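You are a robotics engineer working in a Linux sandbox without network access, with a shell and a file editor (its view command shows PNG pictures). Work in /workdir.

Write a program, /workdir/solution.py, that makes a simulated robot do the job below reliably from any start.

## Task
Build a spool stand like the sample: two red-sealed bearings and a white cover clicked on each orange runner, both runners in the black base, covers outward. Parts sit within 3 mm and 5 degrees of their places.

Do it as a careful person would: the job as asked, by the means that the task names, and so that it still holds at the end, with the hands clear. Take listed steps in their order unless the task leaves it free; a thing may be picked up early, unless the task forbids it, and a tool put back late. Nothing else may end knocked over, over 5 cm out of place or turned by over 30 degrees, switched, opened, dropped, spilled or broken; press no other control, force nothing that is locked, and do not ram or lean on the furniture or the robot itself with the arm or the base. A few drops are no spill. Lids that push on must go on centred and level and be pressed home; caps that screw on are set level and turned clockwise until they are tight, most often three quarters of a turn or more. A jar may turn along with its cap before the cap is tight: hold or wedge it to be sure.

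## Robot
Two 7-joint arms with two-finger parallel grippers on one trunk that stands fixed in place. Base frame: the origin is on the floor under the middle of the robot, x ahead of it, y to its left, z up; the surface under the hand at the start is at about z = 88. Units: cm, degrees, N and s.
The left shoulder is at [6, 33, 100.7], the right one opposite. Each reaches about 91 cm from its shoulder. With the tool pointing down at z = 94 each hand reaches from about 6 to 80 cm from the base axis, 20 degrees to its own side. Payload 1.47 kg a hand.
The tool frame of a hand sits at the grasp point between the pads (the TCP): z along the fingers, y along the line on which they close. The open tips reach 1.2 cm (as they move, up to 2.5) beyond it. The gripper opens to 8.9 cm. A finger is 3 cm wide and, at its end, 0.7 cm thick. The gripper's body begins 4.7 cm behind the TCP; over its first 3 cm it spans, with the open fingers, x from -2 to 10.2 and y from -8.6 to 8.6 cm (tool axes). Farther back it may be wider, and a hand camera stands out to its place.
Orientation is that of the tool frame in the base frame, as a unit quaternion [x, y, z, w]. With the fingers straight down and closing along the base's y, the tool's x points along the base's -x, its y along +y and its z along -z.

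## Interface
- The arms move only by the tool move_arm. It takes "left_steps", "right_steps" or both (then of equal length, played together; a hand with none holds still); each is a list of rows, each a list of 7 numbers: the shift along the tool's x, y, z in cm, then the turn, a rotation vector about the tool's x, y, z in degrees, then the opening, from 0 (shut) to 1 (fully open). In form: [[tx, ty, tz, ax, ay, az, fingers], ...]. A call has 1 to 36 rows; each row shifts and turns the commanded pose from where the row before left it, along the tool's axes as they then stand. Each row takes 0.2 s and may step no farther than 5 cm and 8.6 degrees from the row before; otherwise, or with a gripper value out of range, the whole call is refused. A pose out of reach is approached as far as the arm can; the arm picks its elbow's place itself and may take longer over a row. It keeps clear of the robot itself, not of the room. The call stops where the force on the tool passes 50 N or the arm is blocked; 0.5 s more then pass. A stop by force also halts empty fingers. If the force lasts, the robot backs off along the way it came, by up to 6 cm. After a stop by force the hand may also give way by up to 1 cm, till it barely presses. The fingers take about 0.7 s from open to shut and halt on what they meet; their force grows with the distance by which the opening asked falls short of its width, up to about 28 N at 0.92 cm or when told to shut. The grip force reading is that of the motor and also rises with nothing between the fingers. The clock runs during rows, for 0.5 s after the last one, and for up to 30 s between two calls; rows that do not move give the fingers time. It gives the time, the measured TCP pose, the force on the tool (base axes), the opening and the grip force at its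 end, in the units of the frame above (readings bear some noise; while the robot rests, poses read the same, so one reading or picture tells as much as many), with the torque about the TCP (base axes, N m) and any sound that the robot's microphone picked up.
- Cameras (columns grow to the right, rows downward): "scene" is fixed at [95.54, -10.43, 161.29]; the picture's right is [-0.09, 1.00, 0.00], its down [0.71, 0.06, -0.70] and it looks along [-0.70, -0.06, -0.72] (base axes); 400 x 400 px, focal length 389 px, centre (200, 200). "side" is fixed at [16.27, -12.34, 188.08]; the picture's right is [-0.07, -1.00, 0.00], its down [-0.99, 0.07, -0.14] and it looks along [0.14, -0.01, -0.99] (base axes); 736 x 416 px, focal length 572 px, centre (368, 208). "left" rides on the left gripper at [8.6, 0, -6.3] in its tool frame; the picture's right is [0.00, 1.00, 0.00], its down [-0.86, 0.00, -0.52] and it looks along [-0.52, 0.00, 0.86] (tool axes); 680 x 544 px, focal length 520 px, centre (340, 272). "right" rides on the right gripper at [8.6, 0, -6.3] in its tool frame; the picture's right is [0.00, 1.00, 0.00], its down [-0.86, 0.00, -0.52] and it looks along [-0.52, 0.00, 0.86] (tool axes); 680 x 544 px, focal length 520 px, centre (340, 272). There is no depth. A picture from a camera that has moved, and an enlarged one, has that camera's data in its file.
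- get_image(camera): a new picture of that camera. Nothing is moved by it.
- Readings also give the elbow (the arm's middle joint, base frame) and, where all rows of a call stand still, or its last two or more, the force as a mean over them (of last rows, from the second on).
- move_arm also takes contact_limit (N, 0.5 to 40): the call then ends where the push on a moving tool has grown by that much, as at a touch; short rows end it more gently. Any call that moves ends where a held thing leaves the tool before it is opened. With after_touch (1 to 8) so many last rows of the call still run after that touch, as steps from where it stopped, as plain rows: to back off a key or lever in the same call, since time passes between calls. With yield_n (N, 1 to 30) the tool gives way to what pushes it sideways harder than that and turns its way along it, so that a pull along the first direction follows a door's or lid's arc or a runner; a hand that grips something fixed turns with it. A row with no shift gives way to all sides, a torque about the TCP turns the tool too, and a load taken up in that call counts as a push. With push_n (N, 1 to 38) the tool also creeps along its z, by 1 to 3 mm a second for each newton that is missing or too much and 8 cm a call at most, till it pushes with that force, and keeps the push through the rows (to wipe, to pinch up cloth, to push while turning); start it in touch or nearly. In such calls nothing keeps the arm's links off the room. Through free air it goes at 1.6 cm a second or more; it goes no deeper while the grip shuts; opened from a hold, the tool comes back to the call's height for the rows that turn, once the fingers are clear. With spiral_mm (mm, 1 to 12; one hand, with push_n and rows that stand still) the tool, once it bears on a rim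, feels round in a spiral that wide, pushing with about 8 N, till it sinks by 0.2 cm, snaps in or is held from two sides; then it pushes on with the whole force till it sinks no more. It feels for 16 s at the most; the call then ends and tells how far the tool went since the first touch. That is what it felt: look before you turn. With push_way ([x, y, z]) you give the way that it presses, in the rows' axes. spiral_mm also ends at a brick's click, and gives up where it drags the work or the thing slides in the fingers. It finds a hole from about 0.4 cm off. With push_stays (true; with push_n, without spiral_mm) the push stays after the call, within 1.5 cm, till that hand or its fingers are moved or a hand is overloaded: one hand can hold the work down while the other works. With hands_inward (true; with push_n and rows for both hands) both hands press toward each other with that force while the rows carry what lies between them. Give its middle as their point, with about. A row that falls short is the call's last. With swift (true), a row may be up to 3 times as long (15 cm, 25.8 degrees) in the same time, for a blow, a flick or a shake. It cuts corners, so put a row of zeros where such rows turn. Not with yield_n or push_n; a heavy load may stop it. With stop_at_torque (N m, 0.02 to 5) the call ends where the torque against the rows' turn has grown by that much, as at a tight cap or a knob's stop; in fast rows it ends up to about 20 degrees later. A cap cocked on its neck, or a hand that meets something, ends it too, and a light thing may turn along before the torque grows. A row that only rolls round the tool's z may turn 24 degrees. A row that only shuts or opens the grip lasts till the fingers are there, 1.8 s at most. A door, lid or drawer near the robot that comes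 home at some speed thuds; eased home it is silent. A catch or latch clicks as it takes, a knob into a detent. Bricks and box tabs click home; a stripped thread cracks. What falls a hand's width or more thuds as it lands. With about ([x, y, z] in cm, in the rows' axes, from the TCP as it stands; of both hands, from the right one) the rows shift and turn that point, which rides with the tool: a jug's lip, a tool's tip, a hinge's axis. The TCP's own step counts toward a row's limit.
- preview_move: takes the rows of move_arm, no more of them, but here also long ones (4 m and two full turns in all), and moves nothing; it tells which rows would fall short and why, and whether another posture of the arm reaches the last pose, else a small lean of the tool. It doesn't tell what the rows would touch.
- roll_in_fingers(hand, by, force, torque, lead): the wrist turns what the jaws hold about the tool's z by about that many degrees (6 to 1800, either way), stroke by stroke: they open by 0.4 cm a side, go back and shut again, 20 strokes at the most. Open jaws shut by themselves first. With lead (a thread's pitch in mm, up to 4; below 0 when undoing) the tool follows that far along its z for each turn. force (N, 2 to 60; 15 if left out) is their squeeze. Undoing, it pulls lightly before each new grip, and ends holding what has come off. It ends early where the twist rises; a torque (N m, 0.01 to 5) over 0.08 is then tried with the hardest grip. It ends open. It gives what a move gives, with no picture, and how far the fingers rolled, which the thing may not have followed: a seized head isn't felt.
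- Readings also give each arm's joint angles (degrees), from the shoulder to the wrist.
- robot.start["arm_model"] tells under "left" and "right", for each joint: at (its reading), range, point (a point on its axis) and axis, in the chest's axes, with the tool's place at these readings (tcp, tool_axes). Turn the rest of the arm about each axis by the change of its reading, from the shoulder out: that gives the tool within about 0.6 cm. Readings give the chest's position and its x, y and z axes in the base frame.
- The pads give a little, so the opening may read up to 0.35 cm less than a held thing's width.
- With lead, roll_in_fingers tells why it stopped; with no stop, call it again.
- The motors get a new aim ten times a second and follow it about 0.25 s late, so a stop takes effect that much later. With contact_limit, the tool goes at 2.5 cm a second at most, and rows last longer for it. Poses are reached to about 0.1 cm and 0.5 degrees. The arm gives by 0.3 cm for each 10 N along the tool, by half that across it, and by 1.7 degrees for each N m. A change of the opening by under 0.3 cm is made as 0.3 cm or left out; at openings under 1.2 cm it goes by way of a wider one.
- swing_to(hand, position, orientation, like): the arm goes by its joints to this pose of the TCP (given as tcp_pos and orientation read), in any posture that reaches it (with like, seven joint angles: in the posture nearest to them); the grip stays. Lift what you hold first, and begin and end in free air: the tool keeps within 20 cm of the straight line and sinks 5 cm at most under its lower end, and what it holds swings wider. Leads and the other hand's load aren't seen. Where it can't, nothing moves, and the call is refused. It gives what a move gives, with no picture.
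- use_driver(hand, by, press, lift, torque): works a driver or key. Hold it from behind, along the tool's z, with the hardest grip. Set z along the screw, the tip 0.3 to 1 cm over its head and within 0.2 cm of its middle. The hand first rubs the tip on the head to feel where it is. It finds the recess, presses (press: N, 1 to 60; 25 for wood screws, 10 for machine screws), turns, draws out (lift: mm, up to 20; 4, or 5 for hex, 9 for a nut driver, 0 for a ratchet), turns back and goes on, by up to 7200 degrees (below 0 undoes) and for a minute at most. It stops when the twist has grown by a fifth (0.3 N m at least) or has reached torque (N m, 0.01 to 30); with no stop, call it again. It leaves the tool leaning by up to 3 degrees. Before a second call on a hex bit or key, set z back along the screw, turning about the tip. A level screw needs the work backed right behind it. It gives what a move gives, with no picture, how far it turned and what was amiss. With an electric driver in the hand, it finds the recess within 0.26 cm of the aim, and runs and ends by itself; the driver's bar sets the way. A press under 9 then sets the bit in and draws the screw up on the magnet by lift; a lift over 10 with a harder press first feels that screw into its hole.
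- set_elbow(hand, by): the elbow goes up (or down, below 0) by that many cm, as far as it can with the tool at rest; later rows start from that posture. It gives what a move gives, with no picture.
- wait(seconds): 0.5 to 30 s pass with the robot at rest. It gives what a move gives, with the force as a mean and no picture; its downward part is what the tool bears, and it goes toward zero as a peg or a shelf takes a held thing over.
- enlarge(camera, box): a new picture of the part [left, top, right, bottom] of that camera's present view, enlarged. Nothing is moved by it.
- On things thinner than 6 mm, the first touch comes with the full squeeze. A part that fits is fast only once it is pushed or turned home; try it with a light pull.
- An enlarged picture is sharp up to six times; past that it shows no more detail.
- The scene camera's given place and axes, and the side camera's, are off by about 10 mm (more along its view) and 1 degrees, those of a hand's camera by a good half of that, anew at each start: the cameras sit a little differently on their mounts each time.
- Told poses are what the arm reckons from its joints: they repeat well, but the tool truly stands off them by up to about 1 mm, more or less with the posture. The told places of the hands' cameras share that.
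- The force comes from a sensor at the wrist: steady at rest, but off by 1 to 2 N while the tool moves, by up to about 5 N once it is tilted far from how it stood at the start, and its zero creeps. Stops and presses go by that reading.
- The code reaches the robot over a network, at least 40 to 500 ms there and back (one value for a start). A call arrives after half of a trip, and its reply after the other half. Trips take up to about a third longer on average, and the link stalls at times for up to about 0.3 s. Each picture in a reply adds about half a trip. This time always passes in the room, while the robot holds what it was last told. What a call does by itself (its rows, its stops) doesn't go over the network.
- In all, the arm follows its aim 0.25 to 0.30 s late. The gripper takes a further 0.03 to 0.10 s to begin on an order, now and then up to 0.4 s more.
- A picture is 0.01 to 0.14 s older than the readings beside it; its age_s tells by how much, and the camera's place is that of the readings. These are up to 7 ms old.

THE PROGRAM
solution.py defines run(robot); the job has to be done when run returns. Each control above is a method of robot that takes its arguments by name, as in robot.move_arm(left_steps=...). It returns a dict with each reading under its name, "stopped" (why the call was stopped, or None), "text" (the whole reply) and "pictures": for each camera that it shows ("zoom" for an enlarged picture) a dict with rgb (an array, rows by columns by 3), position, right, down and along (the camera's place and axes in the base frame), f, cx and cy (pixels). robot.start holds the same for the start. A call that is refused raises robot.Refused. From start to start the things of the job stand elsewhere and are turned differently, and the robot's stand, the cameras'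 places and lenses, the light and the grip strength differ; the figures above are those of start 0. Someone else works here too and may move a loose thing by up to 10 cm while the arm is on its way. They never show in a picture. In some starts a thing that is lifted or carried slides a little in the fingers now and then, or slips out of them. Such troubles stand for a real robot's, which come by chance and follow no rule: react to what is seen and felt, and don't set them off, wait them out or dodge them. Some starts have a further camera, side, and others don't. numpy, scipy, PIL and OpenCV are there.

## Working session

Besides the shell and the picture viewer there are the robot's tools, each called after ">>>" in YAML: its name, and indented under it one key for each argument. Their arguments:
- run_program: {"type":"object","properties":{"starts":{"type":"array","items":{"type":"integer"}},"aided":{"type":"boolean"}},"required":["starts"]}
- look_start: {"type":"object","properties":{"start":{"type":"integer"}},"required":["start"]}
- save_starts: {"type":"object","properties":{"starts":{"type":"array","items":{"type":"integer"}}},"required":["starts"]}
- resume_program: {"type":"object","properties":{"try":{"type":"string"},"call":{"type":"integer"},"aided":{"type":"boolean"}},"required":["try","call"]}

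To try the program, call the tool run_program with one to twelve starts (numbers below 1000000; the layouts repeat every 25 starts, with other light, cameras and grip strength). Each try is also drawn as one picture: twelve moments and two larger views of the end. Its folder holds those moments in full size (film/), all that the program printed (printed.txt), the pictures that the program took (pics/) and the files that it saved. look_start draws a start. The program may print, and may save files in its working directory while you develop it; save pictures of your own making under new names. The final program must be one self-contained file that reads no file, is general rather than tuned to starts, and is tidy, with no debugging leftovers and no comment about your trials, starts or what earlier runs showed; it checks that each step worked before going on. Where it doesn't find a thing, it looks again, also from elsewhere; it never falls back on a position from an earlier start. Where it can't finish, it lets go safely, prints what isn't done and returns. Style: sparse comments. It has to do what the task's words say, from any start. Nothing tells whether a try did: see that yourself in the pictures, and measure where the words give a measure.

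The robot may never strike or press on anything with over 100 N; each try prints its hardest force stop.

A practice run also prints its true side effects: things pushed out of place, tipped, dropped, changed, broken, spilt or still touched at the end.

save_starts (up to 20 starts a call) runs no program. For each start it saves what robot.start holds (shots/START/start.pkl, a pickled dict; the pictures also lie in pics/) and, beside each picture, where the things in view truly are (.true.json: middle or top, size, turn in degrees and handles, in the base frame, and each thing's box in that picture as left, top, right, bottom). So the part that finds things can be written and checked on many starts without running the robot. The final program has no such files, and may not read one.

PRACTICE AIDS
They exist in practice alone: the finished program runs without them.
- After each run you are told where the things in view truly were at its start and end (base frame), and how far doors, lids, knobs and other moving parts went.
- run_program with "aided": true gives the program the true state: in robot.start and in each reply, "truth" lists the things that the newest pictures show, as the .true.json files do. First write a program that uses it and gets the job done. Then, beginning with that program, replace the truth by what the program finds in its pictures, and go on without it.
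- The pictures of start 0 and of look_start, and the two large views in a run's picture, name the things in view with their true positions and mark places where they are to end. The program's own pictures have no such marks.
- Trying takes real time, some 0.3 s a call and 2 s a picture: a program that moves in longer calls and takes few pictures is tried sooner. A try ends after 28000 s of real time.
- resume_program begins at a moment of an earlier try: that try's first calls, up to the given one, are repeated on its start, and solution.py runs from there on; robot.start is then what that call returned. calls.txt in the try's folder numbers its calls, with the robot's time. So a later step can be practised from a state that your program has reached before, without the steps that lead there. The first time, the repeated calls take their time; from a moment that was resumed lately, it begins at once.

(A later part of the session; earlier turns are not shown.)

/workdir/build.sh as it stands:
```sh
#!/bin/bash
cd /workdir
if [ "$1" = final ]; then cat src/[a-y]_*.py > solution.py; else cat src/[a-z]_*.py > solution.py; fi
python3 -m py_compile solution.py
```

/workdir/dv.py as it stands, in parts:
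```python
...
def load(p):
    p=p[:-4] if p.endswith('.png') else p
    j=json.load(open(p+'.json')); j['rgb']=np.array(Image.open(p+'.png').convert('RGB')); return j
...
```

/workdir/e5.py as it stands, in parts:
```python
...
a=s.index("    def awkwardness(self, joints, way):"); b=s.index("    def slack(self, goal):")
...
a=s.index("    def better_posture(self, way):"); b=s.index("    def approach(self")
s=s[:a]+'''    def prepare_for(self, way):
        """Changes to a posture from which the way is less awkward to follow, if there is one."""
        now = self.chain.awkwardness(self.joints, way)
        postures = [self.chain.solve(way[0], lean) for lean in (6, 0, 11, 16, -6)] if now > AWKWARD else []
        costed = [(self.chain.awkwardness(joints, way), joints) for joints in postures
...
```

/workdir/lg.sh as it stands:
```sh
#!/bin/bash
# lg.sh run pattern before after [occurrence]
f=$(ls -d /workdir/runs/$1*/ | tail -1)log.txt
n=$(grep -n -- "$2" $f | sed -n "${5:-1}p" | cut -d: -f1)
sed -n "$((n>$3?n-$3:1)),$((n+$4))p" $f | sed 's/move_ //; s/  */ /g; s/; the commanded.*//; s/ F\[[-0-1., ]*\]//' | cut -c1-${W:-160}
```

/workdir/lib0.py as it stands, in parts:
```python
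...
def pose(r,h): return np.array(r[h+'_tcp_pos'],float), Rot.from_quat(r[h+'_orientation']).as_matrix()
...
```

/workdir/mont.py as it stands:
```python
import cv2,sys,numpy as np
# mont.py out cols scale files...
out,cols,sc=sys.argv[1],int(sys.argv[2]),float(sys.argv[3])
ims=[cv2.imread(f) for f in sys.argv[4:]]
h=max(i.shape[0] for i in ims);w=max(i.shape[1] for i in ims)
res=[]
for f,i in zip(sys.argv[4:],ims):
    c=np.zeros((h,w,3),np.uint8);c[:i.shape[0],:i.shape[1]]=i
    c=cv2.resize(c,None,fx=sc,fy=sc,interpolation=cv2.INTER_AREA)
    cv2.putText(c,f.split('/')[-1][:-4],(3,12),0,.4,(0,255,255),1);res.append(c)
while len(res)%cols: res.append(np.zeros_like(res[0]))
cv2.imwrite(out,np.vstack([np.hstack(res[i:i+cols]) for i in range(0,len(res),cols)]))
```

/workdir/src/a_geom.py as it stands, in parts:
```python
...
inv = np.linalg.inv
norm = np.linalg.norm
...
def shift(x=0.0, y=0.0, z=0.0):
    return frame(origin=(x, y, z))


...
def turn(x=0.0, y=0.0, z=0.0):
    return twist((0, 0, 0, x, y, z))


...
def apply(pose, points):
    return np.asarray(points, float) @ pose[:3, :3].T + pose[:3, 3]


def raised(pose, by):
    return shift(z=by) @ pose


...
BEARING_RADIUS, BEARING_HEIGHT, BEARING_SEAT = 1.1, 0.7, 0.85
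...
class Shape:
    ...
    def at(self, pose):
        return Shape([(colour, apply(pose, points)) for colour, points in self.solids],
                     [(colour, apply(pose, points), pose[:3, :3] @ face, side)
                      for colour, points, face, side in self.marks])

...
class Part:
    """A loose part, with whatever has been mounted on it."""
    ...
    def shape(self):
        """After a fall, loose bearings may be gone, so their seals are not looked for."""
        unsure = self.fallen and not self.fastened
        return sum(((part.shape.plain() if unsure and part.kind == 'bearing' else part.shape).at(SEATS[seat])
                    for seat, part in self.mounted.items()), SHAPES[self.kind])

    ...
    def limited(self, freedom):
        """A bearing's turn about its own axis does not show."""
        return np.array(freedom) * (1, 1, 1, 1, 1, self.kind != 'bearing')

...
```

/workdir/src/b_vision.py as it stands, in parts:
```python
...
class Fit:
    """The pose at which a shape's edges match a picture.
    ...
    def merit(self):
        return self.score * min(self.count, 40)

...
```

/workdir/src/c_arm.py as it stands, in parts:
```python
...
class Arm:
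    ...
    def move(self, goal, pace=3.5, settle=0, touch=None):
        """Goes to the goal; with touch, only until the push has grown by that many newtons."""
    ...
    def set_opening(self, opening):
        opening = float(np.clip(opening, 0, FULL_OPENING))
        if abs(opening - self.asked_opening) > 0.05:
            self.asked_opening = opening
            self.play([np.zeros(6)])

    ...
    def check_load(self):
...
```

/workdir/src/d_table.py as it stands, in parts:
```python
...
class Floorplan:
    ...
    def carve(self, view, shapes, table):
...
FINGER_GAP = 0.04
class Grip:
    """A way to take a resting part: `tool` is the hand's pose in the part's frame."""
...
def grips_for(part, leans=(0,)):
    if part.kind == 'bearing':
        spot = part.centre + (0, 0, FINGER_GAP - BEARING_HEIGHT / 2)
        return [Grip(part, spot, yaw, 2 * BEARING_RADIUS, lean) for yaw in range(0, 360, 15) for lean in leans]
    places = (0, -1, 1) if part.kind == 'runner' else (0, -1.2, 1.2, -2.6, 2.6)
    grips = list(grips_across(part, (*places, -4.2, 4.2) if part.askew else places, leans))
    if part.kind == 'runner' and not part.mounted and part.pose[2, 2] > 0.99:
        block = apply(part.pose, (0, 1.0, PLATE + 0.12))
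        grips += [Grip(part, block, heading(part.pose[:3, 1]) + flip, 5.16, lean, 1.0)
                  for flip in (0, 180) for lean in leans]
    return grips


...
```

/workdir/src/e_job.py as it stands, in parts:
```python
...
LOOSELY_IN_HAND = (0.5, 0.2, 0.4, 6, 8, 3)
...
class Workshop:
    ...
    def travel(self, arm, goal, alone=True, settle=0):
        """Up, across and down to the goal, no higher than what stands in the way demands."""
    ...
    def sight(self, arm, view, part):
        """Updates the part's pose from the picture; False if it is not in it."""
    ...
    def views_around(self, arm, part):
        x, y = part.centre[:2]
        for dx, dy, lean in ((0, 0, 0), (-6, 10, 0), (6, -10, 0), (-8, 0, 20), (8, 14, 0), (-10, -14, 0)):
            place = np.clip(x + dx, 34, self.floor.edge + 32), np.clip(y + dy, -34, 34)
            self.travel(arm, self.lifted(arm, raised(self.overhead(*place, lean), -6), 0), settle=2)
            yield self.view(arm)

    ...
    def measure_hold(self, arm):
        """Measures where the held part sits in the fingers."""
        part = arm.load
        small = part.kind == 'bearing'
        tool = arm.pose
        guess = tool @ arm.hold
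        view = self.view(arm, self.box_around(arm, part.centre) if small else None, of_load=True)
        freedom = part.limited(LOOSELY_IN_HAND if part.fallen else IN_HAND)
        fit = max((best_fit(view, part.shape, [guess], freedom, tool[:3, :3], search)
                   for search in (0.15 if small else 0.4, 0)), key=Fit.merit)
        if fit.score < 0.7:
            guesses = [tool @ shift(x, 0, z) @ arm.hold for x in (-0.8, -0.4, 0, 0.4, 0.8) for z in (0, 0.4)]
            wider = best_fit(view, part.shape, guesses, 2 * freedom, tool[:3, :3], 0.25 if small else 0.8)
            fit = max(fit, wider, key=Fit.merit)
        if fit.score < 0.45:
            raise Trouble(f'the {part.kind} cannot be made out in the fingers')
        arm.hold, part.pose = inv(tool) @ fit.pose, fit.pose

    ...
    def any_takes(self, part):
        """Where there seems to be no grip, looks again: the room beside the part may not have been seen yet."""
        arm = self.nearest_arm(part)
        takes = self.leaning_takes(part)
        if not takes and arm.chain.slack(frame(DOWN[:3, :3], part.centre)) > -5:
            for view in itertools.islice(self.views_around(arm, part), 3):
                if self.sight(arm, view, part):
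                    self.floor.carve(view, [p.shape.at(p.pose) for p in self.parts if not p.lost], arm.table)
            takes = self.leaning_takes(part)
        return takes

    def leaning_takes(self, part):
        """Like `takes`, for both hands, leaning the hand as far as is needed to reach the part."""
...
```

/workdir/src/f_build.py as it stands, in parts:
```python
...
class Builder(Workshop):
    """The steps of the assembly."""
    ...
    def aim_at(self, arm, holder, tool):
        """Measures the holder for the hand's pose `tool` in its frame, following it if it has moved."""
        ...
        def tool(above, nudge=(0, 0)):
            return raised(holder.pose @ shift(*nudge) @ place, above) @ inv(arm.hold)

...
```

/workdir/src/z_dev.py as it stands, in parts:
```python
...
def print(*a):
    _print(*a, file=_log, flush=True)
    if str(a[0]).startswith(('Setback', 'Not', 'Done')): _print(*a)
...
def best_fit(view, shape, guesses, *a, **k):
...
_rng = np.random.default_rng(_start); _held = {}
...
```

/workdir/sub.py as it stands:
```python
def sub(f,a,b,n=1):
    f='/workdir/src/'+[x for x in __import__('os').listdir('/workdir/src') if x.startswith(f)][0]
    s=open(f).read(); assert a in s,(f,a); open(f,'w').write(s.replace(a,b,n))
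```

```bash
cd /workdir && f=$(grep -l "fit#259 measure_hold" runs/026*/log.txt); echo $f; python3 mont.py v/m.png 2 0.8 runs/026_start2003/fit0099.jpg $(dirname $f)/fit0259.jpg; W=170 ./lg.sh $(basename $(dirname $f)) "fit#259 measure_hold" 8 8
```

```text
runs/026_start2008/log.txt
 #254 489.6 r (68.41,-8.23,89.62 y-5.6 t179.8) F[0.6, 0.9, 3.2] w8.0 j7=32 e-26,117 
 #255 490.9 r (68.31,-8.16,91.93 y-5.6 t179.9) F[-0.2, 0.5, -0.3] w8.0 j7=32 e-26,118 
> put_down R (63.00,-12.00,88.00 y174.6 t0.0)
 #256 492.0 r (68.34,-8.13,93.98 y-5.6 t179.9) F[-0.2, 0.9, -0.4] w8.0 j7=31 e-25,118 
 #257 493.3 r (63.01,-12.06,94.01 y-5.6 t179.9) F[0.0, 0.8, -0.3] w8.0 j7=30 e-29,124 
 #258 495.2 r (63.02,-12.05,92.05 y-5.0 t179.5) F[-0.3, 0.7, -0.3] w8.0 j7=29 e-28,124 7 
 fit#259 <genexpr> (62.93,-11.97,90.48 y174.5 t0.7) d[ 0.08 -0.07 0.01][-0.29 -0.11 -0.47] s0.62 n197
 fit#259 <genexpr> (62.96,-11.99,90.46 y174.8 t0.6) d[ 0.05 -0.05 -0.01][-0.32 0.07 -0.11] s0.66 n213
 fit#259 measure_hold (62.93,-11.95,90.48 y174.6 t1.0) d[-0.71 -0.09 0.01][ 0.89 -0.18 -0.31] s0.61 n187
 #260 497.9 r (63.12,-12.03,90.87 y-5.2 t179.9) F[-0.1, 0.6, -0.5] w8.0 j7=30 e-29,124 
 #261 500.4 r (63.15,-11.95,89.64 y-5.7 t179.7) F[-0.6, 0.2, 1.2] w8.0 j7=31 e-28,123 3 TOUCH 
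 #262 501.5 r (63.10,-12.04,89.67 y-5.7 t179.7) F[-0.1, 0.8, 0.4] w8.88 j7=30 e-28,123 
 #263 502.9 r (63.05,-11.99,93.61 y-5.7 t179.7) F[0.2, 0.6, 0.7] w8.88 j7=30 e-28,124 
> stand_up runner(52.48,-0.97,88.01 y-40.5 t0.0)
> pick L runner(52.48,-0.97,88.01 y-40.5 t0.0) grip(w4.05 lean0 x4.2)
 #264 507.6 l (30.02,34.97,114.03 y-0.1 t179.9) F[0.4, -0.4, 0.2] w6.01 j7=6 e38,125 
 #265 508.6 r (63.04,-11.94,93.98 y-5.6 t179.7) F[-0.1, 0.7, 0.2] w8.88 j7=30 e-28,124 
```

View /workdir/v/m.png

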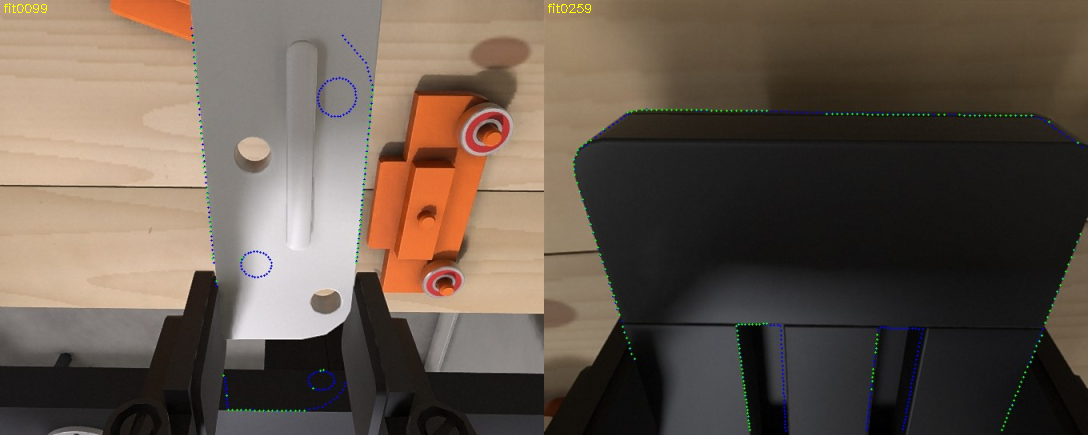

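```bash
cd /workdir && cp -r src src_bak026 && cat sub.py && python3 - <<'EOF'
from sub import sub
sub('e', """            guesses = [tool @ shift(x, 0, z) @ arm.hold for x in (-0.8, -0.4, 0, 0.4, 0.8) for z in (0, 0.4)]
            wider = best_fit(view, part.shape, guesses, 2 * freedom, tool[:3, :3], 0.25 if small else 0.8)
            fit = max(fit, wider, key=Fit.merit)
""", """            slides = [shift(x, 0, z) for x in (-0.8, -0.4, 0, 0.4, 0.8) for z in (0, 0.4)] + [turn(x=-8), turn(x=8)]
            wider = best_fit(view, part.shape, [tool @ slide @ arm.hold for slide in slides],
                             2 * part.limited(LOOSELY_IN_HAND), tool[:3, :3], 0.25 if small else 0.8)
            fit = wider if wider.merit() > 1.1 * fit.merit() else fit
""")
sub('e', """            for view in itertools.islice(self.views_around(arm, part), 3):
                if self.sight(arm, view, part):
                    self.floor.carve(view, [p.shape.at(p.pose) for p in self.parts if not p.lost], arm.table)
""", """            for view in itertools.islice(self.views_around(arm, part), 3):
                from_close_by = copy.copy(part)
                if self.sight(arm, view, part):
                    if norm((part.centre - from_close_by.centre)[:2]) < 0.8:
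                        part.pose = from_close_by.pose
                    self.floor.carve(view, [p.shape.at(p.pose) for p in self.parts if not p.lost], arm.table)
""")
sub('d', """        spot = part.centre + (0, 0, FINGER_GAP - BEARING_HEIGHT / 2)
        return [Grip(part, spot, yaw, 2 * BEARING_RADIUS, lean) for yaw in range(0, 360, 15) for lean in leans]
""", """        spot = part.centre + (0, 0, FINGER_GAP - BEARING_HEIGHT / 2)
        return [Grip(part, spot + apply(turn(z=yaw), (aside, 0, 0)), yaw, 2 * BEARING_RADIUS, lean, abs(aside))
                for aside in ((0, -1, 1) if part.askew else (0,)) for yaw in range(0, 360, 15) for lean in leans]
""")
EOF
cat >> src/z_dev.py <<'EOF'
_mount = Builder.mount; _misplaced = [0]
def _mm(self, arm, holder, seat, spin=0):
    if 5000 <= _start < 6000 and arm.load.kind == 'bearing' and _misplaced[0] < 3 and _rng.random() < 0.6:
        _misplaced[0] += 1
        place = shift(_rng.uniform(-4, 4), _rng.uniform(0.5, 3.5), 2.35) @ turn(z=spin)
        self.aim_at(arm, holder, place @ inv(arm.hold))
        self.travel(arm, holder.pose @ place @ inv(arm.hold), settle=2)
        print('FORCED on runner', place[:2, 3], list(holder.mounted)); o = arm.asked_opening
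        arm.set_opening(arm.opening + 1.5); arm.move.__func__ is None
        load, arm.load = arm.load, None
        arm.move(raised(arm.aim, 2)); arm.load = load; arm.set_opening(o); arm.check_load()
    return _mount(self, arm, holder, seat, spin)
Builder.mount = _mm
EOF
sed -i 's/; arm.move.__func__ is None//' src/z_dev.py; ./build.sh
cat > t24.py <<'EOF'
from dv import *
d=pickle.load(open('shots/13/start.pkl','rb'))
class R:
    start=d
    class Refused(Exception): pass
w=Builder(R()); w.floor.coarse[:]=0; w.floor.edge=43.
r=Part('runner',shift(52,0,88)@turn(z=-90)); r.mounted={'axle 1':Part('bearing')}
for pos in ((0,3.1,0.8),(-1.5,3.1,0.8),(1.8,3.1,0.8),(3.9,1.0,0.8),(-3.9,0.7,0.8),(1.5,1,1.6),(0,-0.9,0.8)):
    b=Part('bearing',r.pose@shift(*pos)); b.fallen=True; w.parts=[r,b]
    t=w.leaning_takes(b); print(pos,b.askew,[(round(c,1),a.side,g.tool[:2,3].round(1),g.lean) for c,a,g in sorted(t,key=lambda x:x[0])[:2]])
EOF
python3 t24.py
```

```text
def sub(f,a,b,n=1):
    f='/workdir/src/'+[x for x in __import__('os').listdir('/workdir/src') if x.startswith(f)][0]
    s=open(f).read(); assert a in s,(f,a); open(f,'w').write(s.replace(a,b,n))
(0, 3.1, 0.8) True [(np.float64(1.5), 'right', array([0., 1.]), 0), (np.float64(1.5), 'left', array([0., 1.]), 0)]
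(-1.5, 3.1, 0.8) True [(np.float64(4.5), 'left', array([0.6, 1.1]), 12), (np.float64(4.6), 'right', array([0.6, 1.1]), 12)]
(1.8, 3.1, 0.8) True [(np.float64(2.5), 'right', array([-0.3,  1.2]), 12), (np.float64(2.6), 'left', array([-0.3,  1.2]), 12)]
(3.9, 1.0, 0.8) True [(np.float64(2.5), 'right', array([ 0.9, -0.9]), -12), (np.float64(2.5), 'right', array([ 1.1, -0.6]), -12)]
(-3.9, 0.7, 0.8) True [(np.float64(2.5), 'left', array([-0.6, -1.1]), -12), (np.float64(2.5), 'left', array([-0.9, -0.9]), -12)]
(1.5, 1, 1.6) True [(np.float64(0.0), 'left', array([0., 0.]), 0), (np.float64(0.1), 'left', array([ 0., -0.]), 0)]
(0, -0.9, 0.8) True [(np.float64(1.5), 'right', array([-0., -1.]), 0), (np.float64(1.5), 'left', array([-0., -1.]), 0)]
```

```bash
cd /workdir && python3 - <<'EOF'
from sub import sub
sub('d', """        return [Grip(part, spot + apply(turn(z=yaw), (aside, 0, 0)), yaw, 2 * BEARING_RADIUS, lean, abs(aside))
                for aside in ((0, -1, 1) if part.askew else (0,)) for yaw in range(0, 360, 15) for lean in leans]
""", """        ways = [(lean, 0) for lean in leans] + [(0, aside) for aside in (-1, 1) if part.askew]
        return [Grip(part, spot + apply(turn(z=yaw), (aside, 0, 0)), yaw, 2 * BEARING_RADIUS, lean, abs(aside))
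                for yaw in range(0, 360, 15) for lean, aside in ways]
""")
EOF
./build.sh; python3 t24.py
```

```text
(0, 3.1, 0.8) True [(np.float64(1.5), 'right', array([0., 1.]), 0), (np.float64(1.5), 'left', array([0., 1.]), 0)]
(-1.5, 3.1, 0.8) True []
(1.8, 3.1, 0.8) True [(np.float64(4.4), 'right', array([-0.1,  0.3]), 22), (np.float64(4.4), 'left', array([-0.1,  0.3]), 22)]
(3.9, 1.0, 0.8) True [(np.float64(4.3), 'right', array([ 0.2, -0.2]), -22), (np.float64(4.3), 'left', array([0.2, 0.2]), 22)]
(-3.9, 0.7, 0.8) True [(np.float64(5.2), 'right', array([0.1, 0.2]), -32), (np.float64(5.7), 'right', array([0.1, 0.2]), 32)]
(1.5, 1, 1.6) True [(np.float64(0.0), 'left', array([0., 0.]), 0), (np.float64(0.1), 'left', array([ 0., -0.]), 0)]
(0, -0.9, 0.8) True [(np.float64(1.5), 'right', array([-0., -1.]), 0), (np.float64(1.5), 'left', array([-0., -1.]), 0)]
```

>>> run_program:
  starts: [5012,5013,5014,5015,5016,5017,5018,5019,5020,5021]
  aided: true

```text
start 5012: the program ran to its end; ended at 682 s after 397 calls; force stops 0; side effects: none; picture: runs/027_start5012/film.png
truly, at the start (base frame, cm): stand base middle [77.3, -16.0, 88.7], turned 125.0 degrees; runner middle [53.7, 10.1, 89.1], turned -75.0 degrees; red-sealed bearing middle [58.1, -6.7, 88.3], turned 3.0 degrees; red-sealed bearing middle [51.1, -5.9, 88.3], turned -178.0 degrees; runner middle [64.3, 5.0, 89.1], turned -116.0 degrees; red-sealed bearing middle [70.6, -32.1, 88.3], turned 117.0 degrees; red-sealed bearing middle [64.1, -5.9, 88.3], turned 72.0 degrees; runner cover middle [55.2, -15.8, 88.5], turned -169.0 degrees; runner cover middle [59.3, -30.1, 88.5], turned -114.0 degrees
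truly, at the end (base frame, cm): stand base middle [77.3, -16.0, 88.7], turned 125.0 degrees; runner middle [54.0, 10.1, 89.1], turned -76.0 degrees; red-sealed bearing middle [56.6, 6.5, 89.2], turned -3.0 degrees; red-sealed bearing middle [54.6, 14.6, 89.2], turned 147.0 degrees; runner middle [54.9, -2.1, 89.1], turned -116.0 degrees; red-sealed bearing middle [70.6, -32.1, 88.3], turned 117.0 degrees; red-sealed bearing middle [56.9, -2.8, 89.9], turned 34.0 degrees; runner cover middle [54.5, 10.3, 90.2], turned -76.0 degrees; runner cover middle [59.3, -30.1, 88.5], turned -114.0 degrees
truly, parts that move: printer door turns from 0 (shut) to 100 (open) degrees: 57.1 at the start, 57.1 to 57.1 on the way, 57.1 at the end; spares case latch slides from 0 (shut) to 26 (open) mm: 0 at the start, 0 to 0 on the way, 0 at the end; spares case lid turns from 0 (shut) to 96 (open) degrees: -0 at the start, -0 to -0 on the way, -0 at the end
Setback: a bearing has moved.
Setback: a bearing slipped out of the right hand.
Setback: a bearing cannot be found.
Setback: a bearing cannot be found.
Setback: a bearing cannot be found.
Setback: a bearing cannot be found.
Setback: a bearing cannot be found.
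Setback: a bearing cannot be found.
Setback: a bearing cannot be found.
Setback: a bearing cannot be found.
Setback: a bearing cannot be found.
Setback: a bearing cannot be found.
Setback: a bearing cannot be found.
Setback: a bearing cannot be found.
Setback: a bearing cannot be found.
Setback: a bearing cannot be found.
Setback: a bearing cannot be found.
Setback: a bearing cannot be found.
Not finished, as the work no longer gets on: 2 bearing(s) not mounted, 1 cover(s) not mounted, 2 runner(s) not mounted.
JUDGE [[34.85, 25.68], [34.64, 19.97], [26.36, 34.04, 14.2, 19.75]]
calls 396 cpu 91 overhang 0.1

start 5013: the program ran to its end; ended at 1093 s after 575 calls; force stops 1, the hardest at 50 N; side effects: none; picture: runs/027_start5013/film.png
truly, at the start (base frame, cm): stand base middle [69.2, -8.4, 88.7], turned -59.0 degrees; runner middle [52.8, 10.7, 89.1], turned -50.0 degrees; red-sealed bearing middle [58.3, -7.3, 88.3], turned -62.0 degrees; red-sealed bearing middle [57.3, -0.7, 88.3], turned 63.0 degrees; runner middle [66.6, 7.2, 89.1], turned -48.0 degrees; red-sealed bearing middle [55.4, -14.7, 88.3], turned -50.0 degrees; red-sealed bearing middle [49.3, -9.8, 88.3], turned -150.0 degrees; runner cover middle [55.9, -23.6, 88.5], turned -91.0 degrees; runner cover middle [69.4, -23.0, 88.5], turned 8.0 degrees
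truly, at the end (base frame, cm): stand base middle [67.7, -11.4, 88.7], turned -36.0 degrees; runner middle [68.9, -9.7, 90.8], turned 145.0 degrees; red-sealed bearing middle [65.5, -7.2, 92.4], turned 145.0 degrees; red-sealed bearing middle [72.4, -12.1, 92.4], turned 145.0 degrees; runner middle [66.6, -13.0, 90.8], turned -35.0 degrees; red-sealed bearing middle [69.9, -15.5, 92.4], turned -35.0 degrees; red-sealed bearing middle [63.1, -10.7, 92.4], turned 145.0 degrees; runner cover middle [69.5, -8.8, 91.3], turned 145.0 degrees; runner cover middle [66.0, -13.9, 91.3], turned -35.0 degrees; sample stand middle [62.6, -38.0, 90.8], turned -139.0 degrees
truly, parts that move: spares case lid turns from 0 (shut) to 96 (open) degrees: -0 at the start, -0 to -0 on the way, -0 at the end; printer door turns from 0 (shut) to 100 (open) degrees: 57.1 at the start, 57.1 to 57.1 on the way, 57.1 at the end; spares case latch slides from 0 (shut) to 26 (open) mm: 0 at the start, 0 to 0 on the way, 0 at the end; lamp key slides from 0 (shut) to 2 (open) mm: -0 at the start, -0 to -0 on the way, -0 at the end
Setback: a bearing has moved.
Setback: a bearing slipped out of the left hand.
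Setback: a bearing slipped out of the left hand.
Setback: a bearing slipped out of the left hand.
Setback: the runner has moved out of reach.
Setback: the left hand met something on its way.
Setback: the right hand missed a runner.
Setback: the right hand missed a runner.
Setback: the left hand missed a runner.
Setback: a bearing has left its axle.
Setback: a base has moved.
JUDGE [[0.05, 0.12], [0.1, 0.13], [0.08, 0.07, 0.14, 0.1]]
calls 574 cpu 205 overhang -0.1

start 5014: the program ran to its end; ended at 854 s after 437 calls; force stops 1, the hardest at 50 N; side effects: none; picture: runs/027_start5014/film.png
truly, at the start (base frame, cm): stand base middle [59.1, -8.2, 88.7], turned -3.0 degrees; runner middle [37.0, -0.7, 89.1], turned -104.0 degrees; red-sealed bearing middle [29.9, 12.1, 88.3], turned -54.0 degrees; red-sealed bearing middle [42.2, -31.0, 88.3], turned -40.0 degrees; runner middle [47.9, 0.7, 89.1], turned -81.0 degrees; red-sealed bearing middle [44.8, -18.9, 88.3], turned 104.0 degrees; red-sealed bearing middle [49.6, -9.5, 88.3], turned 141.0 degrees; runner cover middle [32.9, -28.3, 88.5], turned 99.0 degrees; runner cover middle [57.1, -21.3, 88.5], turned 39.0 degrees; spares case latch middle [60.6, 22.0, 96.5], slid to 0.0 (shut 0.0, open 2.6); spares case lid middle [66.6, 17.7, 97.7], turned to -0.0 degrees (shut 0.0, open 96.0); sample stand middle [50.4, -38.4, 90.8], turned -90.0 degrees; spares case middle [66.4, 17.9, 92.4], turned -125.0 degrees; printer door middle [79.3, 2.9, 105.3], turned to 57.1 degrees (shut 0.0, open 100.0); printed pulley middle [69.5, -26.2, 88.5], turned -90.0 degrees; printed pulley middle [71.0, -22.0, 88.5], turned -90.0 degrees
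truly, at the end (base frame, cm): stand base middle [59.1, -8.2, 88.7], turned -2.0 degrees; runner middle [59.1, -6.2, 90.8], turned 178.0 degrees; red-sealed bearing middle [63.3, -6.2, 92.4], turned 178.0 degrees; red-sealed bearing middle [63.2, -10.5, 92.4], turned 178.0 degrees; runner middle [59.0, -10.2, 90.8], turned -2.0 degrees; red-sealed bearing middle [54.8, -10.2, 92.4], turned -2.0 degrees; red-sealed bearing middle [54.9, -5.9, 92.4], turned 178.0 degrees; runner cover middle [59.2, -5.1, 91.3], turned 178.0 degrees; runner cover middle [59.0, -11.3, 91.3], turned -2.0 degrees; blue plug middle [34.7, 49.9, 88.5], turned -90.0 degrees; sample stand middle [50.4, -38.4, 90.8], turned -90.0 degrees; spares case latch middle [60.6, 22.0, 96.5], slid to 0.0 (shut 0.0, open 2.6); spares case lid middle [66.6, 17.7, 97.7], turned to -0.0 degrees (shut 0.0, open 96.0)
truly, parts that move: spares case latch slides from 0 (shut) to 26 (open) mm: 0 at the start, 0 to 0 on the way, 0 at the end; spares case lid turns from 0 (shut) to 96 (open) degrees: -0 at the start, -0 to -0 on the way, -0 at the end; printer door turns from 0 (shut) to 100 (open) degrees: 57.1 at the start, 57.1 to 57.1 on the way, 57.1 at the end
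Setback: a bearing slipped out of the right hand.
Setback: the right hand met something on its way.
Setback: the right hand met something on its way.
Setback: the left hand met something on its way.
Setback: the left hand met something on its way.
Setback: the right hand met something on its way.
Setback: the left hand met something on its way.
Setback: the left hand met something on its way.
Setback: the right hand met something on its way.
Setback: a bearing slipped out of the right hand.
JUDGE [[0.09, 0.06], [0.04, 0.04], [0.1, 0.06, 0.05, 0.08]]
calls 435 cpu 167 overhang 0.1

start 5015: the program ran to its end; ended at 1106 s after 469 calls; force stops 0; side effects: none; picture: runs/027_start5015/film.png
truly, at the start (base frame, cm): stand base middle [71.0, -17.6, 88.7], turned -25.0 degrees; runner middle [49.3, -2.0, 89.1], turned 116.0 degrees; red-sealed bearing middle [57.1, -9.7, 88.3], turned -14.0 degrees; red-sealed bearing middle [51.4, -20.6, 88.3], turned 94.0 degrees; runner middle [59.6, 0.4, 89.1], turned -87.0 degrees; red-sealed bearing middle [65.4, -7.0, 88.3], turned 28.0 degrees; red-sealed bearing middle [66.5, -31.3, 88.3], turned 120.0 degrees; runner cover middle [50.4, -33.6, 88.5], turned -103.0 degrees; runner cover middle [60.8, -32.7, 88.5], turned -93.0 degrees
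truly, at the end (base frame, cm): stand base middle [71.0, -17.6, 88.7], turned -25.0 degrees; runner middle [49.7, -13.6, 89.1], turned -151.0 degrees; red-sealed bearing middle [53.1, -12.1, 89.2], turned 119.0 degrees; red-sealed bearing middle [51.4, -20.6, 88.3], turned 94.0 degrees; runner middle [59.6, 0.4, 89.1], turned -87.0 degrees; red-sealed bearing middle [65.4, -7.0, 88.3], turned 28.0 degrees; red-sealed bearing middle [66.5, -31.3, 88.3], turned 120.0 degrees; runner cover middle [50.4, -33.6, 88.5], turned -103.0 degrees; runner cover middle [60.8, -32.7, 88.5], turned -93.0 degrees; blue plug middle [49.7, 39.9, 88.5], turned -90.0 degrees; sample stand middle [64.3, -50.6, 90.8], turned -130.0 degrees
truly, parts that move: printer door turns from 0 (shut) to 100 (open) degrees: 57.1 at the start, 57.1 to 57.1 on the way, 57.1 at the end; spares case latch slides from 0 (shut) to 26 (open) mm: 0 at the start, 0 to 0 on the way, 0 at the end; spares case lid turns from 0 (shut) to 96 (open) degrees: -0 at the start, -0 to -0 on the way, -0 at the end
Setback: a bearing slipped out of the right hand.
Setback: the left hand fell short.
Setback: the right hand met something on its way.
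Not finished, as the work no longer gets on: 4 bearing(s) not mounted, 2 cover(s) not mounted, 2 runner(s) not mounted.
JUDGE [[21.32, 20.34], [23.54, 15.43], [14.7, 15.7, 8.46, 13.1]]
calls 468 cpu 104 overhang -1.6

start 5016: the program ran to its end; ended at 826 s after 403 calls; force stops 0; side effects: none; picture: runs/027_start5016/film.png
truly, at the start (base frame, cm): stand base middle [55.4, -5.8, 88.7], turned -178.0 degrees; runner middle [35.0, 7.5, 89.1], turned 51.0 degrees; red-sealed bearing middle [44.9, -3.9, 88.3], turned -177.0 degrees; red-sealed bearing middle [39.2, -7.9, 88.3], turned 49.0 degrees; runner middle [47.4, 15.2, 89.1], turned -79.0 degrees; red-sealed bearing middle [37.9, -17.2, 88.3], turned -8.0 degrees; red-sealed bearing middle [33.4, -10.6, 88.3], turned 29.0 degrees; runner cover middle [40.5, -26.7, 88.5], turned -93.0 degrees; runner cover middle [49.1, -17.8, 88.5], turned 122.0 degrees; spares case latch middle [60.6, 22.0, 96.5], slid to 0.0 (shut 0.0, open 2.6); spares case lid middle [66.6, 17.7, 97.7], turned to -0.0 degrees (shut 0.0, open 96.0); spares case middle [66.4, 17.9, 92.4], turned -125.0 degrees; sample stand middle [42.6, -41.6, 90.8], turned -129.0 degrees; printer door middle [79.3, 2.9, 105.3], turned to 57.1 degrees (shut 0.0, open 100.0); printed pulley middle [69.5, -26.2, 88.5], turned -90.0 degrees
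truly, at the end (base frame, cm): stand base middle [55.4, -5.8, 88.7], turned -178.0 degrees; runner middle [34.0, 0.3, 89.1], turned 49.0 degrees; red-sealed bearing middle [30.0, -1.8, 89.2], turned 180.0 degrees; red-sealed bearing middle [35.5, 4.5, 89.2], turned 90.0 degrees; runner middle [42.9, 14.1, 89.1], turned -109.0 degrees; red-sealed bearing middle [37.9, -17.2, 88.3], turned -8.0 degrees; red-sealed bearing middle [44.3, 12.3, 89.9], turned 73.0 degrees; runner cover middle [40.5, -26.7, 88.5], turned -93.0 degrees; runner cover middle [33.6, 0.6, 90.2], turned 50.0 degrees; sample stand middle [42.6, -41.6, 90.8], turned -129.0 degrees; blue plug middle [34.7, 49.9, 88.5], turned -90.0 degrees; spares case latch middle [60.6, 22.0, 96.5], slid to 0.0 (shut 0.0, open 2.6); spares case lid middle [66.6, 17.7, 97.7], turned to -0.0 degrees (shut 0.0, open 96.0)
truly, parts that move: spares case latch slides from 0 (shut) to 26 (open) mm: 0 at the start, 0 to 0 on the way, 0 at the end; spares case lid turns from 0 (shut) to 96 (open) degrees: -0 at the start, -0 to -0 on the way, -0 at the end; printer door turns from 0 (shut) to 100 (open) degrees: 57.1 at the start, 57.1 to 57.1 on the way, 57.1 at the end
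Setback: a bearing slipped out of the left hand.
Setback: a bearing cannot be found.
Setback: a bearing cannot be found.
Setback: a bearing cannot be found.
Setback: a bearing cannot be found.
Setback: a bearing cannot be found.
Setback: a bearing cannot be found.
Setback: a bearing cannot be found.
Setback: a bearing cannot be found.
Setback: a bearing cannot be found.
Setback: a bearing cannot be found.
Setback: a bearing cannot be found.
Setback: a bearing cannot be found.
Setback: a bearing cannot be found.
Setback: a bearing cannot be found.
Setback: a bearing cannot be found.
Setback: a bearing cannot be found.
Not finished, as the work no longer gets on: 2 bearing(s) not mounted, 1 cover(s) not mounted, 2 runner(s) not mounted.
JUDGE [[21.77, 21.82], [23.46, 21.97], [21.45, 17.98, 16.69, 17.67]]
calls 402 cpu 113 overhang -2.6

start 5017: the program ran to its end; ended at 541 s after 312 calls; force stops 0; side effects: none; picture: runs/027_start5017/film.png
truly, at the start (base frame, cm): stand base middle [45.7, -5.3, 88.7], turned -87.0 degrees; runner middle [34.2, 10.8, 89.1], turned -149.0 degrees; red-sealed bearing middle [57.3, -1.4, 88.3], turned 60.0 degrees; red-sealed bearing middle [50.7, 4.2, 88.3], turned 42.0 degrees; runner middle [48.6, 15.2, 89.1], turned -86.0 degrees; red-sealed bearing middle [32.0, -21.3, 88.3], turned 166.0 degrees; red-sealed bearing middle [33.8, -12.5, 88.3], turned -54.0 degrees; runner cover middle [40.4, -22.4, 88.5], turned 179.0 degrees; runner cover middle [56.8, -21.5, 88.5], turned 164.0 degrees; spares case latch middle [60.6, 22.0, 96.5], slid to 0.0 (shut 0.0, open 2.6); sample stand middle [47.6, -37.4, 90.8], turned -99.0 degrees; spares case lid middle [66.6, 17.7, 97.7], turned to -0.0 degrees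 (shut 0.0, open 96.0); spares case middle [66.4, 17.9, 92.4], turned -125.0 degrees; printer door middle [79.3, 2.9, 105.3], turned to 57.1 degrees (shut 0.0, open 100.0)
truly, at the end (base frame, cm): stand base middle [45.7, -5.3, 88.7], turned -87.0 degrees; runner middle [34.2, 10.8, 89.1], turned -149.0 degrees; red-sealed bearing middle [57.3, -1.4, 88.3], turned 60.0 degrees; red-sealed bearing middle [50.7, 4.2, 88.3], turned 42.0 degrees; runner middle [48.6, 15.2, 89.1], turned -86.0 degrees; red-sealed bearing middle [32.0, -21.3, 88.3], turned 166.0 degrees; red-sealed bearing middle [32.7, 7.7, 89.9], turned -28.0 degrees; runner cover middle [40.4, -22.4, 88.5], turned 179.0 degrees; runner cover middle [56.8, -21.5, 88.5], turned 164.0 degrees; sample stand middle [47.6, -37.4, 90.8], turned -99.0 degrees; spares case latch middle [60.6, 22.0, 96.5], slid to 0.0 (shut 0.0, open 2.6); spares case lid middle [66.6, 17.7, 97.7], turned to -0.0 degrees (shut 0.0, open 96.0)
truly, parts that move: spares case latch slides from 0 (shut) to 26 (open) mm: 0 at the start, 0 to 0 on the way, 0 at the end; spares case lid turns from 0 (shut) to 96 (open) degrees: -0 at the start, -0 to -0 on the way, -0 at the end; printer door turns from 0 (shut) to 100 (open) degrees: 57.1 at the start, 57.1 to 57.1 on the way, 57.1 at the end; upper lamp neck turns from -25 (shut) to 25 (open) degrees: 0 at the start, 0 to 0 on the way, 0 at the end
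Setback: a bearing slipped out of the right hand.
Setback: a bearing cannot be found.
Setback: a bearing cannot be found.
Setback: a bearing cannot be found.
Setback: a bearing cannot be found.
Setback: a bearing cannot be found.
Setback: a bearing cannot be found.
Setback: a bearing cannot be found.
Setback: a bearing cannot be found.
Setback: a bearing cannot be found.
Setback: a bearing cannot be found.
Setback: a bearing cannot be found.
Setback: a bearing cannot be found.
Setback: a bearing cannot be found.
Setback: a bearing cannot be found.
Setback: a bearing cannot be found.
Setback: a bearing cannot be found.
Not finished, as the work no longer gets on: 4 bearing(s) not mounted, 2 cover(s) not mounted, 2 runner(s) not mounted.
JUDGE [[18.84, 20.48], [17.32, 18.44], [10.53, 7.31, 17.09, 14.1]]
calls 311 cpu 99 overhang -0.2

start 5018: the program ran to its end; ended at 902 s after 441 calls; force stops 0; side effects: none; picture: runs/027_start5018/film.png
truly, at the start (base frame, cm): stand base middle [47.6, -10.5, 88.7], turned 89.0 degrees; runner middle [33.7, 5.9, 89.1], turned -95.0 degrees; red-sealed bearing middle [63.5, -6.9, 88.3], turned 51.0 degrees; red-sealed bearing middle [37.1, 17.0, 88.3], turned 127.0 degrees; runner middle [49.6, 7.5, 89.1], turned -91.0 degrees; red-sealed bearing middle [42.8, 2.5, 88.3], turned 47.0 degrees; red-sealed bearing middle [56.4, -6.6, 88.3], turned -179.0 degrees; runner cover middle [37.7, -20.9, 88.5], turned 83.0 degrees; runner cover middle [50.5, -26.5, 88.5], turned -63.0 degrees; spares case latch middle [60.6, 22.0, 96.5], slid to 0.0 (shut 0.0, open 2.6); spares case lid middle [66.6, 17.7, 97.7], turned to -0.0 degrees (shut 0.0, open 96.0); sample stand middle [49.9, -41.6, 90.8],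 turned -130.0 degrees; spares case middle [66.4, 17.9, 92.4], turned -125.0 degrees; printer door middle [79.3, 2.9, 105.3], turned to 57.1 degrees (shut 0.0, open 100.0)
truly, at the end (base frame, cm): stand base middle [47.6, -10.5, 88.7], turned 89.0 degrees; runner middle [37.6, -0.4, 89.1], turned -104.0 degrees; red-sealed bearing middle [63.5, -6.9, 88.3], turned 51.0 degrees; red-sealed bearing middle [37.0, -4.0, 89.2], turned -115.0 degrees; runner middle [49.6, 7.5, 89.1], turned -91.0 degrees; red-sealed bearing middle [38.0, 6.8, 88.3], turned 54.0 degrees; red-sealed bearing middle [56.4, -6.6, 88.3], turned -179.0 degrees; runner cover middle [37.7, -20.9, 88.5], turned 83.0 degrees; runner cover middle [50.5, -26.5, 88.5], turned -63.0 degrees; sample stand middle [49.9, -41.6, 90.8], turned -130.0 degrees; spares case latch middle [60.6, 22.0, 96.5], slid to 0.0 (shut 0.0, open 2.6); spares case lid middle [66.6, 17.7, 97.7], turned to -0.0 degrees (shut 0.0, open 96.0)
truly, parts that move: spares case latch slides from 0 (shut) to 26 (open) mm: 0 at the start, 0 to 0 on the way, 0 at the end; spares case lid turns from 0 (shut) to 96 (open) degrees: -0 at the start, -0 to -0 on the way, -0 at the end; printer door turns from 0 (shut) to 100 (open) degrees: 57.1 at the start, 57.1 to 57.1 on the way, 57.1 at the end
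Setback: a bearing slipped out of the right hand.
Setback: a bearing slipped out of the left hand.
Setback: a bearing slipped out of the left hand.
Setback: the right hand met something on its way.
Setback: the left hand met something on its way.
Not finished, as the work no longer gets on: 4 bearing(s) not mounted, 2 cover(s) not mounted, 2 runner(s) not mounted.
JUDGE [[12.93, 18.11], [12.79, 16.2], [14.3, 9.4, 15.62, 7.78]]
calls 440 cpu 105 overhang -0.2

start 5019: the program ran to its end; ended at 705 s after 361 calls; force stops 0; side effects: none; picture: runs/027_start5019/film.png
truly, at the start (base frame, cm): stand base middle [54.1, -12.5, 88.7], turned 8.0 degrees; runner middle [34.7, 20.4, 89.1], turned 120.0 degrees; red-sealed bearing middle [48.9, 1.9, 88.3], turned 128.0 degrees; red-sealed bearing middle [32.8, -8.5, 88.3], turned -9.0 degrees; runner middle [49.0, 12.1, 89.1], turned -99.0 degrees; red-sealed bearing middle [37.1, -3.2, 88.3], turned 149.0 degrees; red-sealed bearing middle [41.3, 2.4, 88.3], turned -110.0 degrees; runner cover middle [36.0, -18.3, 88.5], turned -90.0 degrees; runner cover middle [51.9, -22.6, 88.5], turned 172.0 degrees; spares case latch middle [60.6, 22.0, 96.5], slid to 0.0 (shut 0.0, open 2.6); sample stand middle [46.3, -40.7, 90.8], turned -111.0 degrees; spares case lid middle [66.6, 17.7, 97.7], turned to -0.0 degrees (shut 0.0, open 96.0); spares case middle [66.4, 17.9, 92.4], turned -125.0 degrees; printer door middle [79.3, 2.9, 105.3], turned to 57.1 degrees (shut 0.0, open 100.0)
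truly, at the end (base frame, cm): stand base middle [54.2, -12.3, 88.7], turned 8.0 degrees; runner middle [53.9, -10.3, 90.8], turned -172.0 degrees; red-sealed bearing middle [58.6, -13.9, 92.4], turned -172.0 degrees; red-sealed bearing middle [49.7, -10.8, 92.4], turned -173.0 degrees; runner middle [54.4, -14.4, 90.8], turned 8.0 degrees; red-sealed bearing middle [50.3, -15.0, 92.4], turned 8.0 degrees; red-sealed bearing middle [58.0, -9.7, 92.4], turned 7.0 degrees; runner cover middle [53.7, -9.3, 91.3], turned -172.0 degrees; runner cover middle [54.6, -15.4, 91.3], turned 8.0 degrees; sample stand middle [46.3, -40.7, 90.8], turned -111.0 degrees; blue plug middle [34.6, 49.9, 88.5], turned -90.0 degrees; spares case latch middle [60.6, 22.0, 96.5], slid to 0.0 (shut 0.0, open 2.6); spares case lid middle [66.6, 17.7, 97.7], turned to -0.0 degrees (shut 0.0, open 96.0)
truly, parts that move: spares case latch slides from 0 (shut) to 26 (open) mm: 0 at the start, 0 to 0 on the way, 0 at the end; spares case lid turns from 0 (shut) to 96 (open) degrees: -0 at the start, -0 to -0 on the way, -0 at the end; printer door turns from 0 (shut) to 100 (open) degrees: 57.1 at the start, 57.1 to 57.1 on the way, 57.1 at the end
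Setback: a bearing slipped out of the left hand.
Setback: a bearing slipped out of the left hand.
JUDGE [[0.04, 0.11], [0.11, 0.06], [0.11, 0.07, 0.06, 0.15]]
calls 360 cpu 183 overhang 0.2

start 5020: the program ran to its end; ended at 840 s after 417 calls; force stops 0; side effects: none; picture: runs/027_start5020/film.png
truly, at the start (base frame, cm): stand base middle [70.2, -13.6, 88.7], turned -139.0 degrees; runner middle [51.9, 22.5, 89.1], turned -28.0 degrees; red-sealed bearing middle [60.6, -2.0, 88.3], turned -63.0 degrees; red-sealed bearing middle [51.8, 4.1, 88.3], turned 118.0 degrees; runner middle [60.4, 9.1, 89.1], turned -72.0 degrees; red-sealed bearing middle [54.9, -2.5, 88.3], turned 76.0 degrees; red-sealed bearing middle [67.1, -26.1, 88.3], turned -46.0 degrees; runner cover middle [50.4, -26.2, 88.5], turned -83.0 degrees; runner cover middle [57.0, -23.7, 88.5], turned -86.0 degrees; sample stand middle [53.2, -41.2, 90.8], turned -130.0 degrees
truly, at the end (base frame, cm): stand base middle [65.2, -18.0, 88.7], turned -138.0 degrees; runner middle [63.8, -16.5, 90.8], turned -138.0 degrees; red-sealed bearing middle [63.5, -22.4, 92.4], turned -138.0 degrees; red-sealed bearing middle [66.9, -13.6, 92.4], turned 42.0 degrees; runner middle [66.6, -19.5, 90.8], turned 42.0 degrees; red-sealed bearing middle [60.6, -19.2, 92.4], turned 42.0 degrees; red-sealed bearing middle [69.8, -16.8, 92.4], turned -138.0 degrees; runner cover middle [67.3, -20.3, 91.3], turned 42.0 degrees; runner cover middle [63.1, -15.7, 91.3], turned -138.0 degrees; sample stand middle [53.2, -41.2, 90.8], turned -130.0 degrees
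truly, parts that move: upper lamp neck turns from -25 (shut) to 25 (open) degrees: 0 at the start, 0 to 0 on the way, 0 at the end; lower lamp neck turns from -60 (shut) to 60 (open) degrees: 0 at the start, 0 to 0 on the way, 0 at the end; spares case latch slides from 0 (shut) to 26 (open) mm: 0 at the start, 0 to 0 on the way, 0 at the end; spares case lid turns from 0 (shut) to 96 (open) degrees: -0 at the start, -0 to -0 on the way, -0 at the end; printer door turns from 0 (shut) to 100 (open) degrees: 57.1 at the start, 57.1 to 57.1 on the way, 57.1 at the end; right belt tension knob turns from 0 (shut) to 180 (open) degrees: 180 at the start, 180 to 180 on the way, 180 at the end; lamp key slides from 0 (shut) to 2 (open) mm: -0 at the start, -0 to -0 on the way, -0 at the end; black screwdriver trigger slides from 0 (shut) to 5 (open) mm: -0 at the start, -0 to -0 on the way, -0 at the end
Setback: a bearing slipped out of the left hand.
Setback: a bearing slipped out of the left hand.
Setback: a bearing slipped out of the left hand.
JUDGE [[0.05, 0.05], [0.05, 0.05], [0.05, 0.05, 0.06, 0.06]]
calls 416 cpu 161 overhang -1.0

start 5021: the program ran to its end; ended at 652 s after 306 calls; force stops 0; side effects: none; picture: runs/027_start5021/film.png
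truly, at the start (base frame, cm): stand base middle [81.3, -6.0, 88.7], turned 104.0 degrees; runner middle [55.7, 11.1, 89.1], turned 81.0 degrees; red-sealed bearing middle [54.0, -20.7, 88.3], turned -108.0 degrees; red-sealed bearing middle [51.2, -6.3, 88.3], turned 175.0 degrees; runner middle [64.7, 8.2, 89.1], turned -80.0 degrees; red-sealed bearing middle [65.1, -6.0, 88.3], turned -57.0 degrees; red-sealed bearing middle [68.9, -14.6, 88.3], turned -18.0 degrees; runner cover middle [57.8, -14.3, 88.5], turned -175.0 degrees; runner cover middle [65.4, -24.2, 88.5], turned 170.0 degrees; sample stand middle [61.1, -38.2, 90.8], turned -98.0 degrees
truly, at the end (base frame, cm): stand base middle [81.3, -6.0, 88.7], turned 104.0 degrees; runner middle [53.0, 4.8, 89.1], turned 82.0 degrees; red-sealed bearing middle [54.0, -20.7, 88.3], turned -108.0 degrees; red-sealed bearing middle [58.8, 0.1, 89.1], turned 150.0 degrees; runner middle [64.7, 8.2, 89.1], turned -80.0 degrees; red-sealed bearing middle [65.1, -6.0, 88.3], turned -57.0 degrees; red-sealed bearing middle [68.9, -14.6, 88.3], turned -18.0 degrees; runner cover middle [57.8, -14.3, 88.5], turned -175.0 degrees; runner cover middle [65.4, -24.2, 88.5], turned 170.0 degrees; blue plug middle [54.7, 49.9, 88.5], turned -90.0 degrees; sample stand middle [61.1, -38.2, 90.8], turned -98.0 degrees
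truly, parts that move: spares case latch slides from 0 (shut) to 26 (open) mm: 0 at the start, 0 to 0 on the way, 0 at the end; spares case lid turns from 0 (shut) to 96 (open) degrees: -0 at the start, -0 to -0 on the way, -0 at the end; printer door turns from 0 (shut) to 100 (open) degrees: 57.1 at the start, 57.1 to 57.1 on the way, 57.1 at the end
Setback: a bearing slipped out of the right hand.
Setback: a bearing cannot be found.
Setback: a bearing cannot be found.
Setback: a bearing cannot be found.
Setback: a bearing cannot be found.
Setback: a bearing cannot be found.
Setback: a bearing cannot be found.
Setback: a bearing cannot be found.
Setback: a bearing cannot be found.
Setback: a bearing cannot be found.
Setback: a bearing cannot be found.
Setback: a bearing cannot be found.
Setback: a bearing cannot be found.
Setback: a bearing cannot be found.
Setback: a bearing cannot be found.
Setback: a bearing cannot be found.
Not finished, as the work no longer gets on: 4 bearing(s) not mounted, 2 cover(s) not mounted, 2 runner(s) not mounted.
JUDGE [[28.68, 20.79], [22.02, 21.88], [28.41, 19.84, 14.19, 12.71]]
calls 305 cpu 91 overhang -0.1
```

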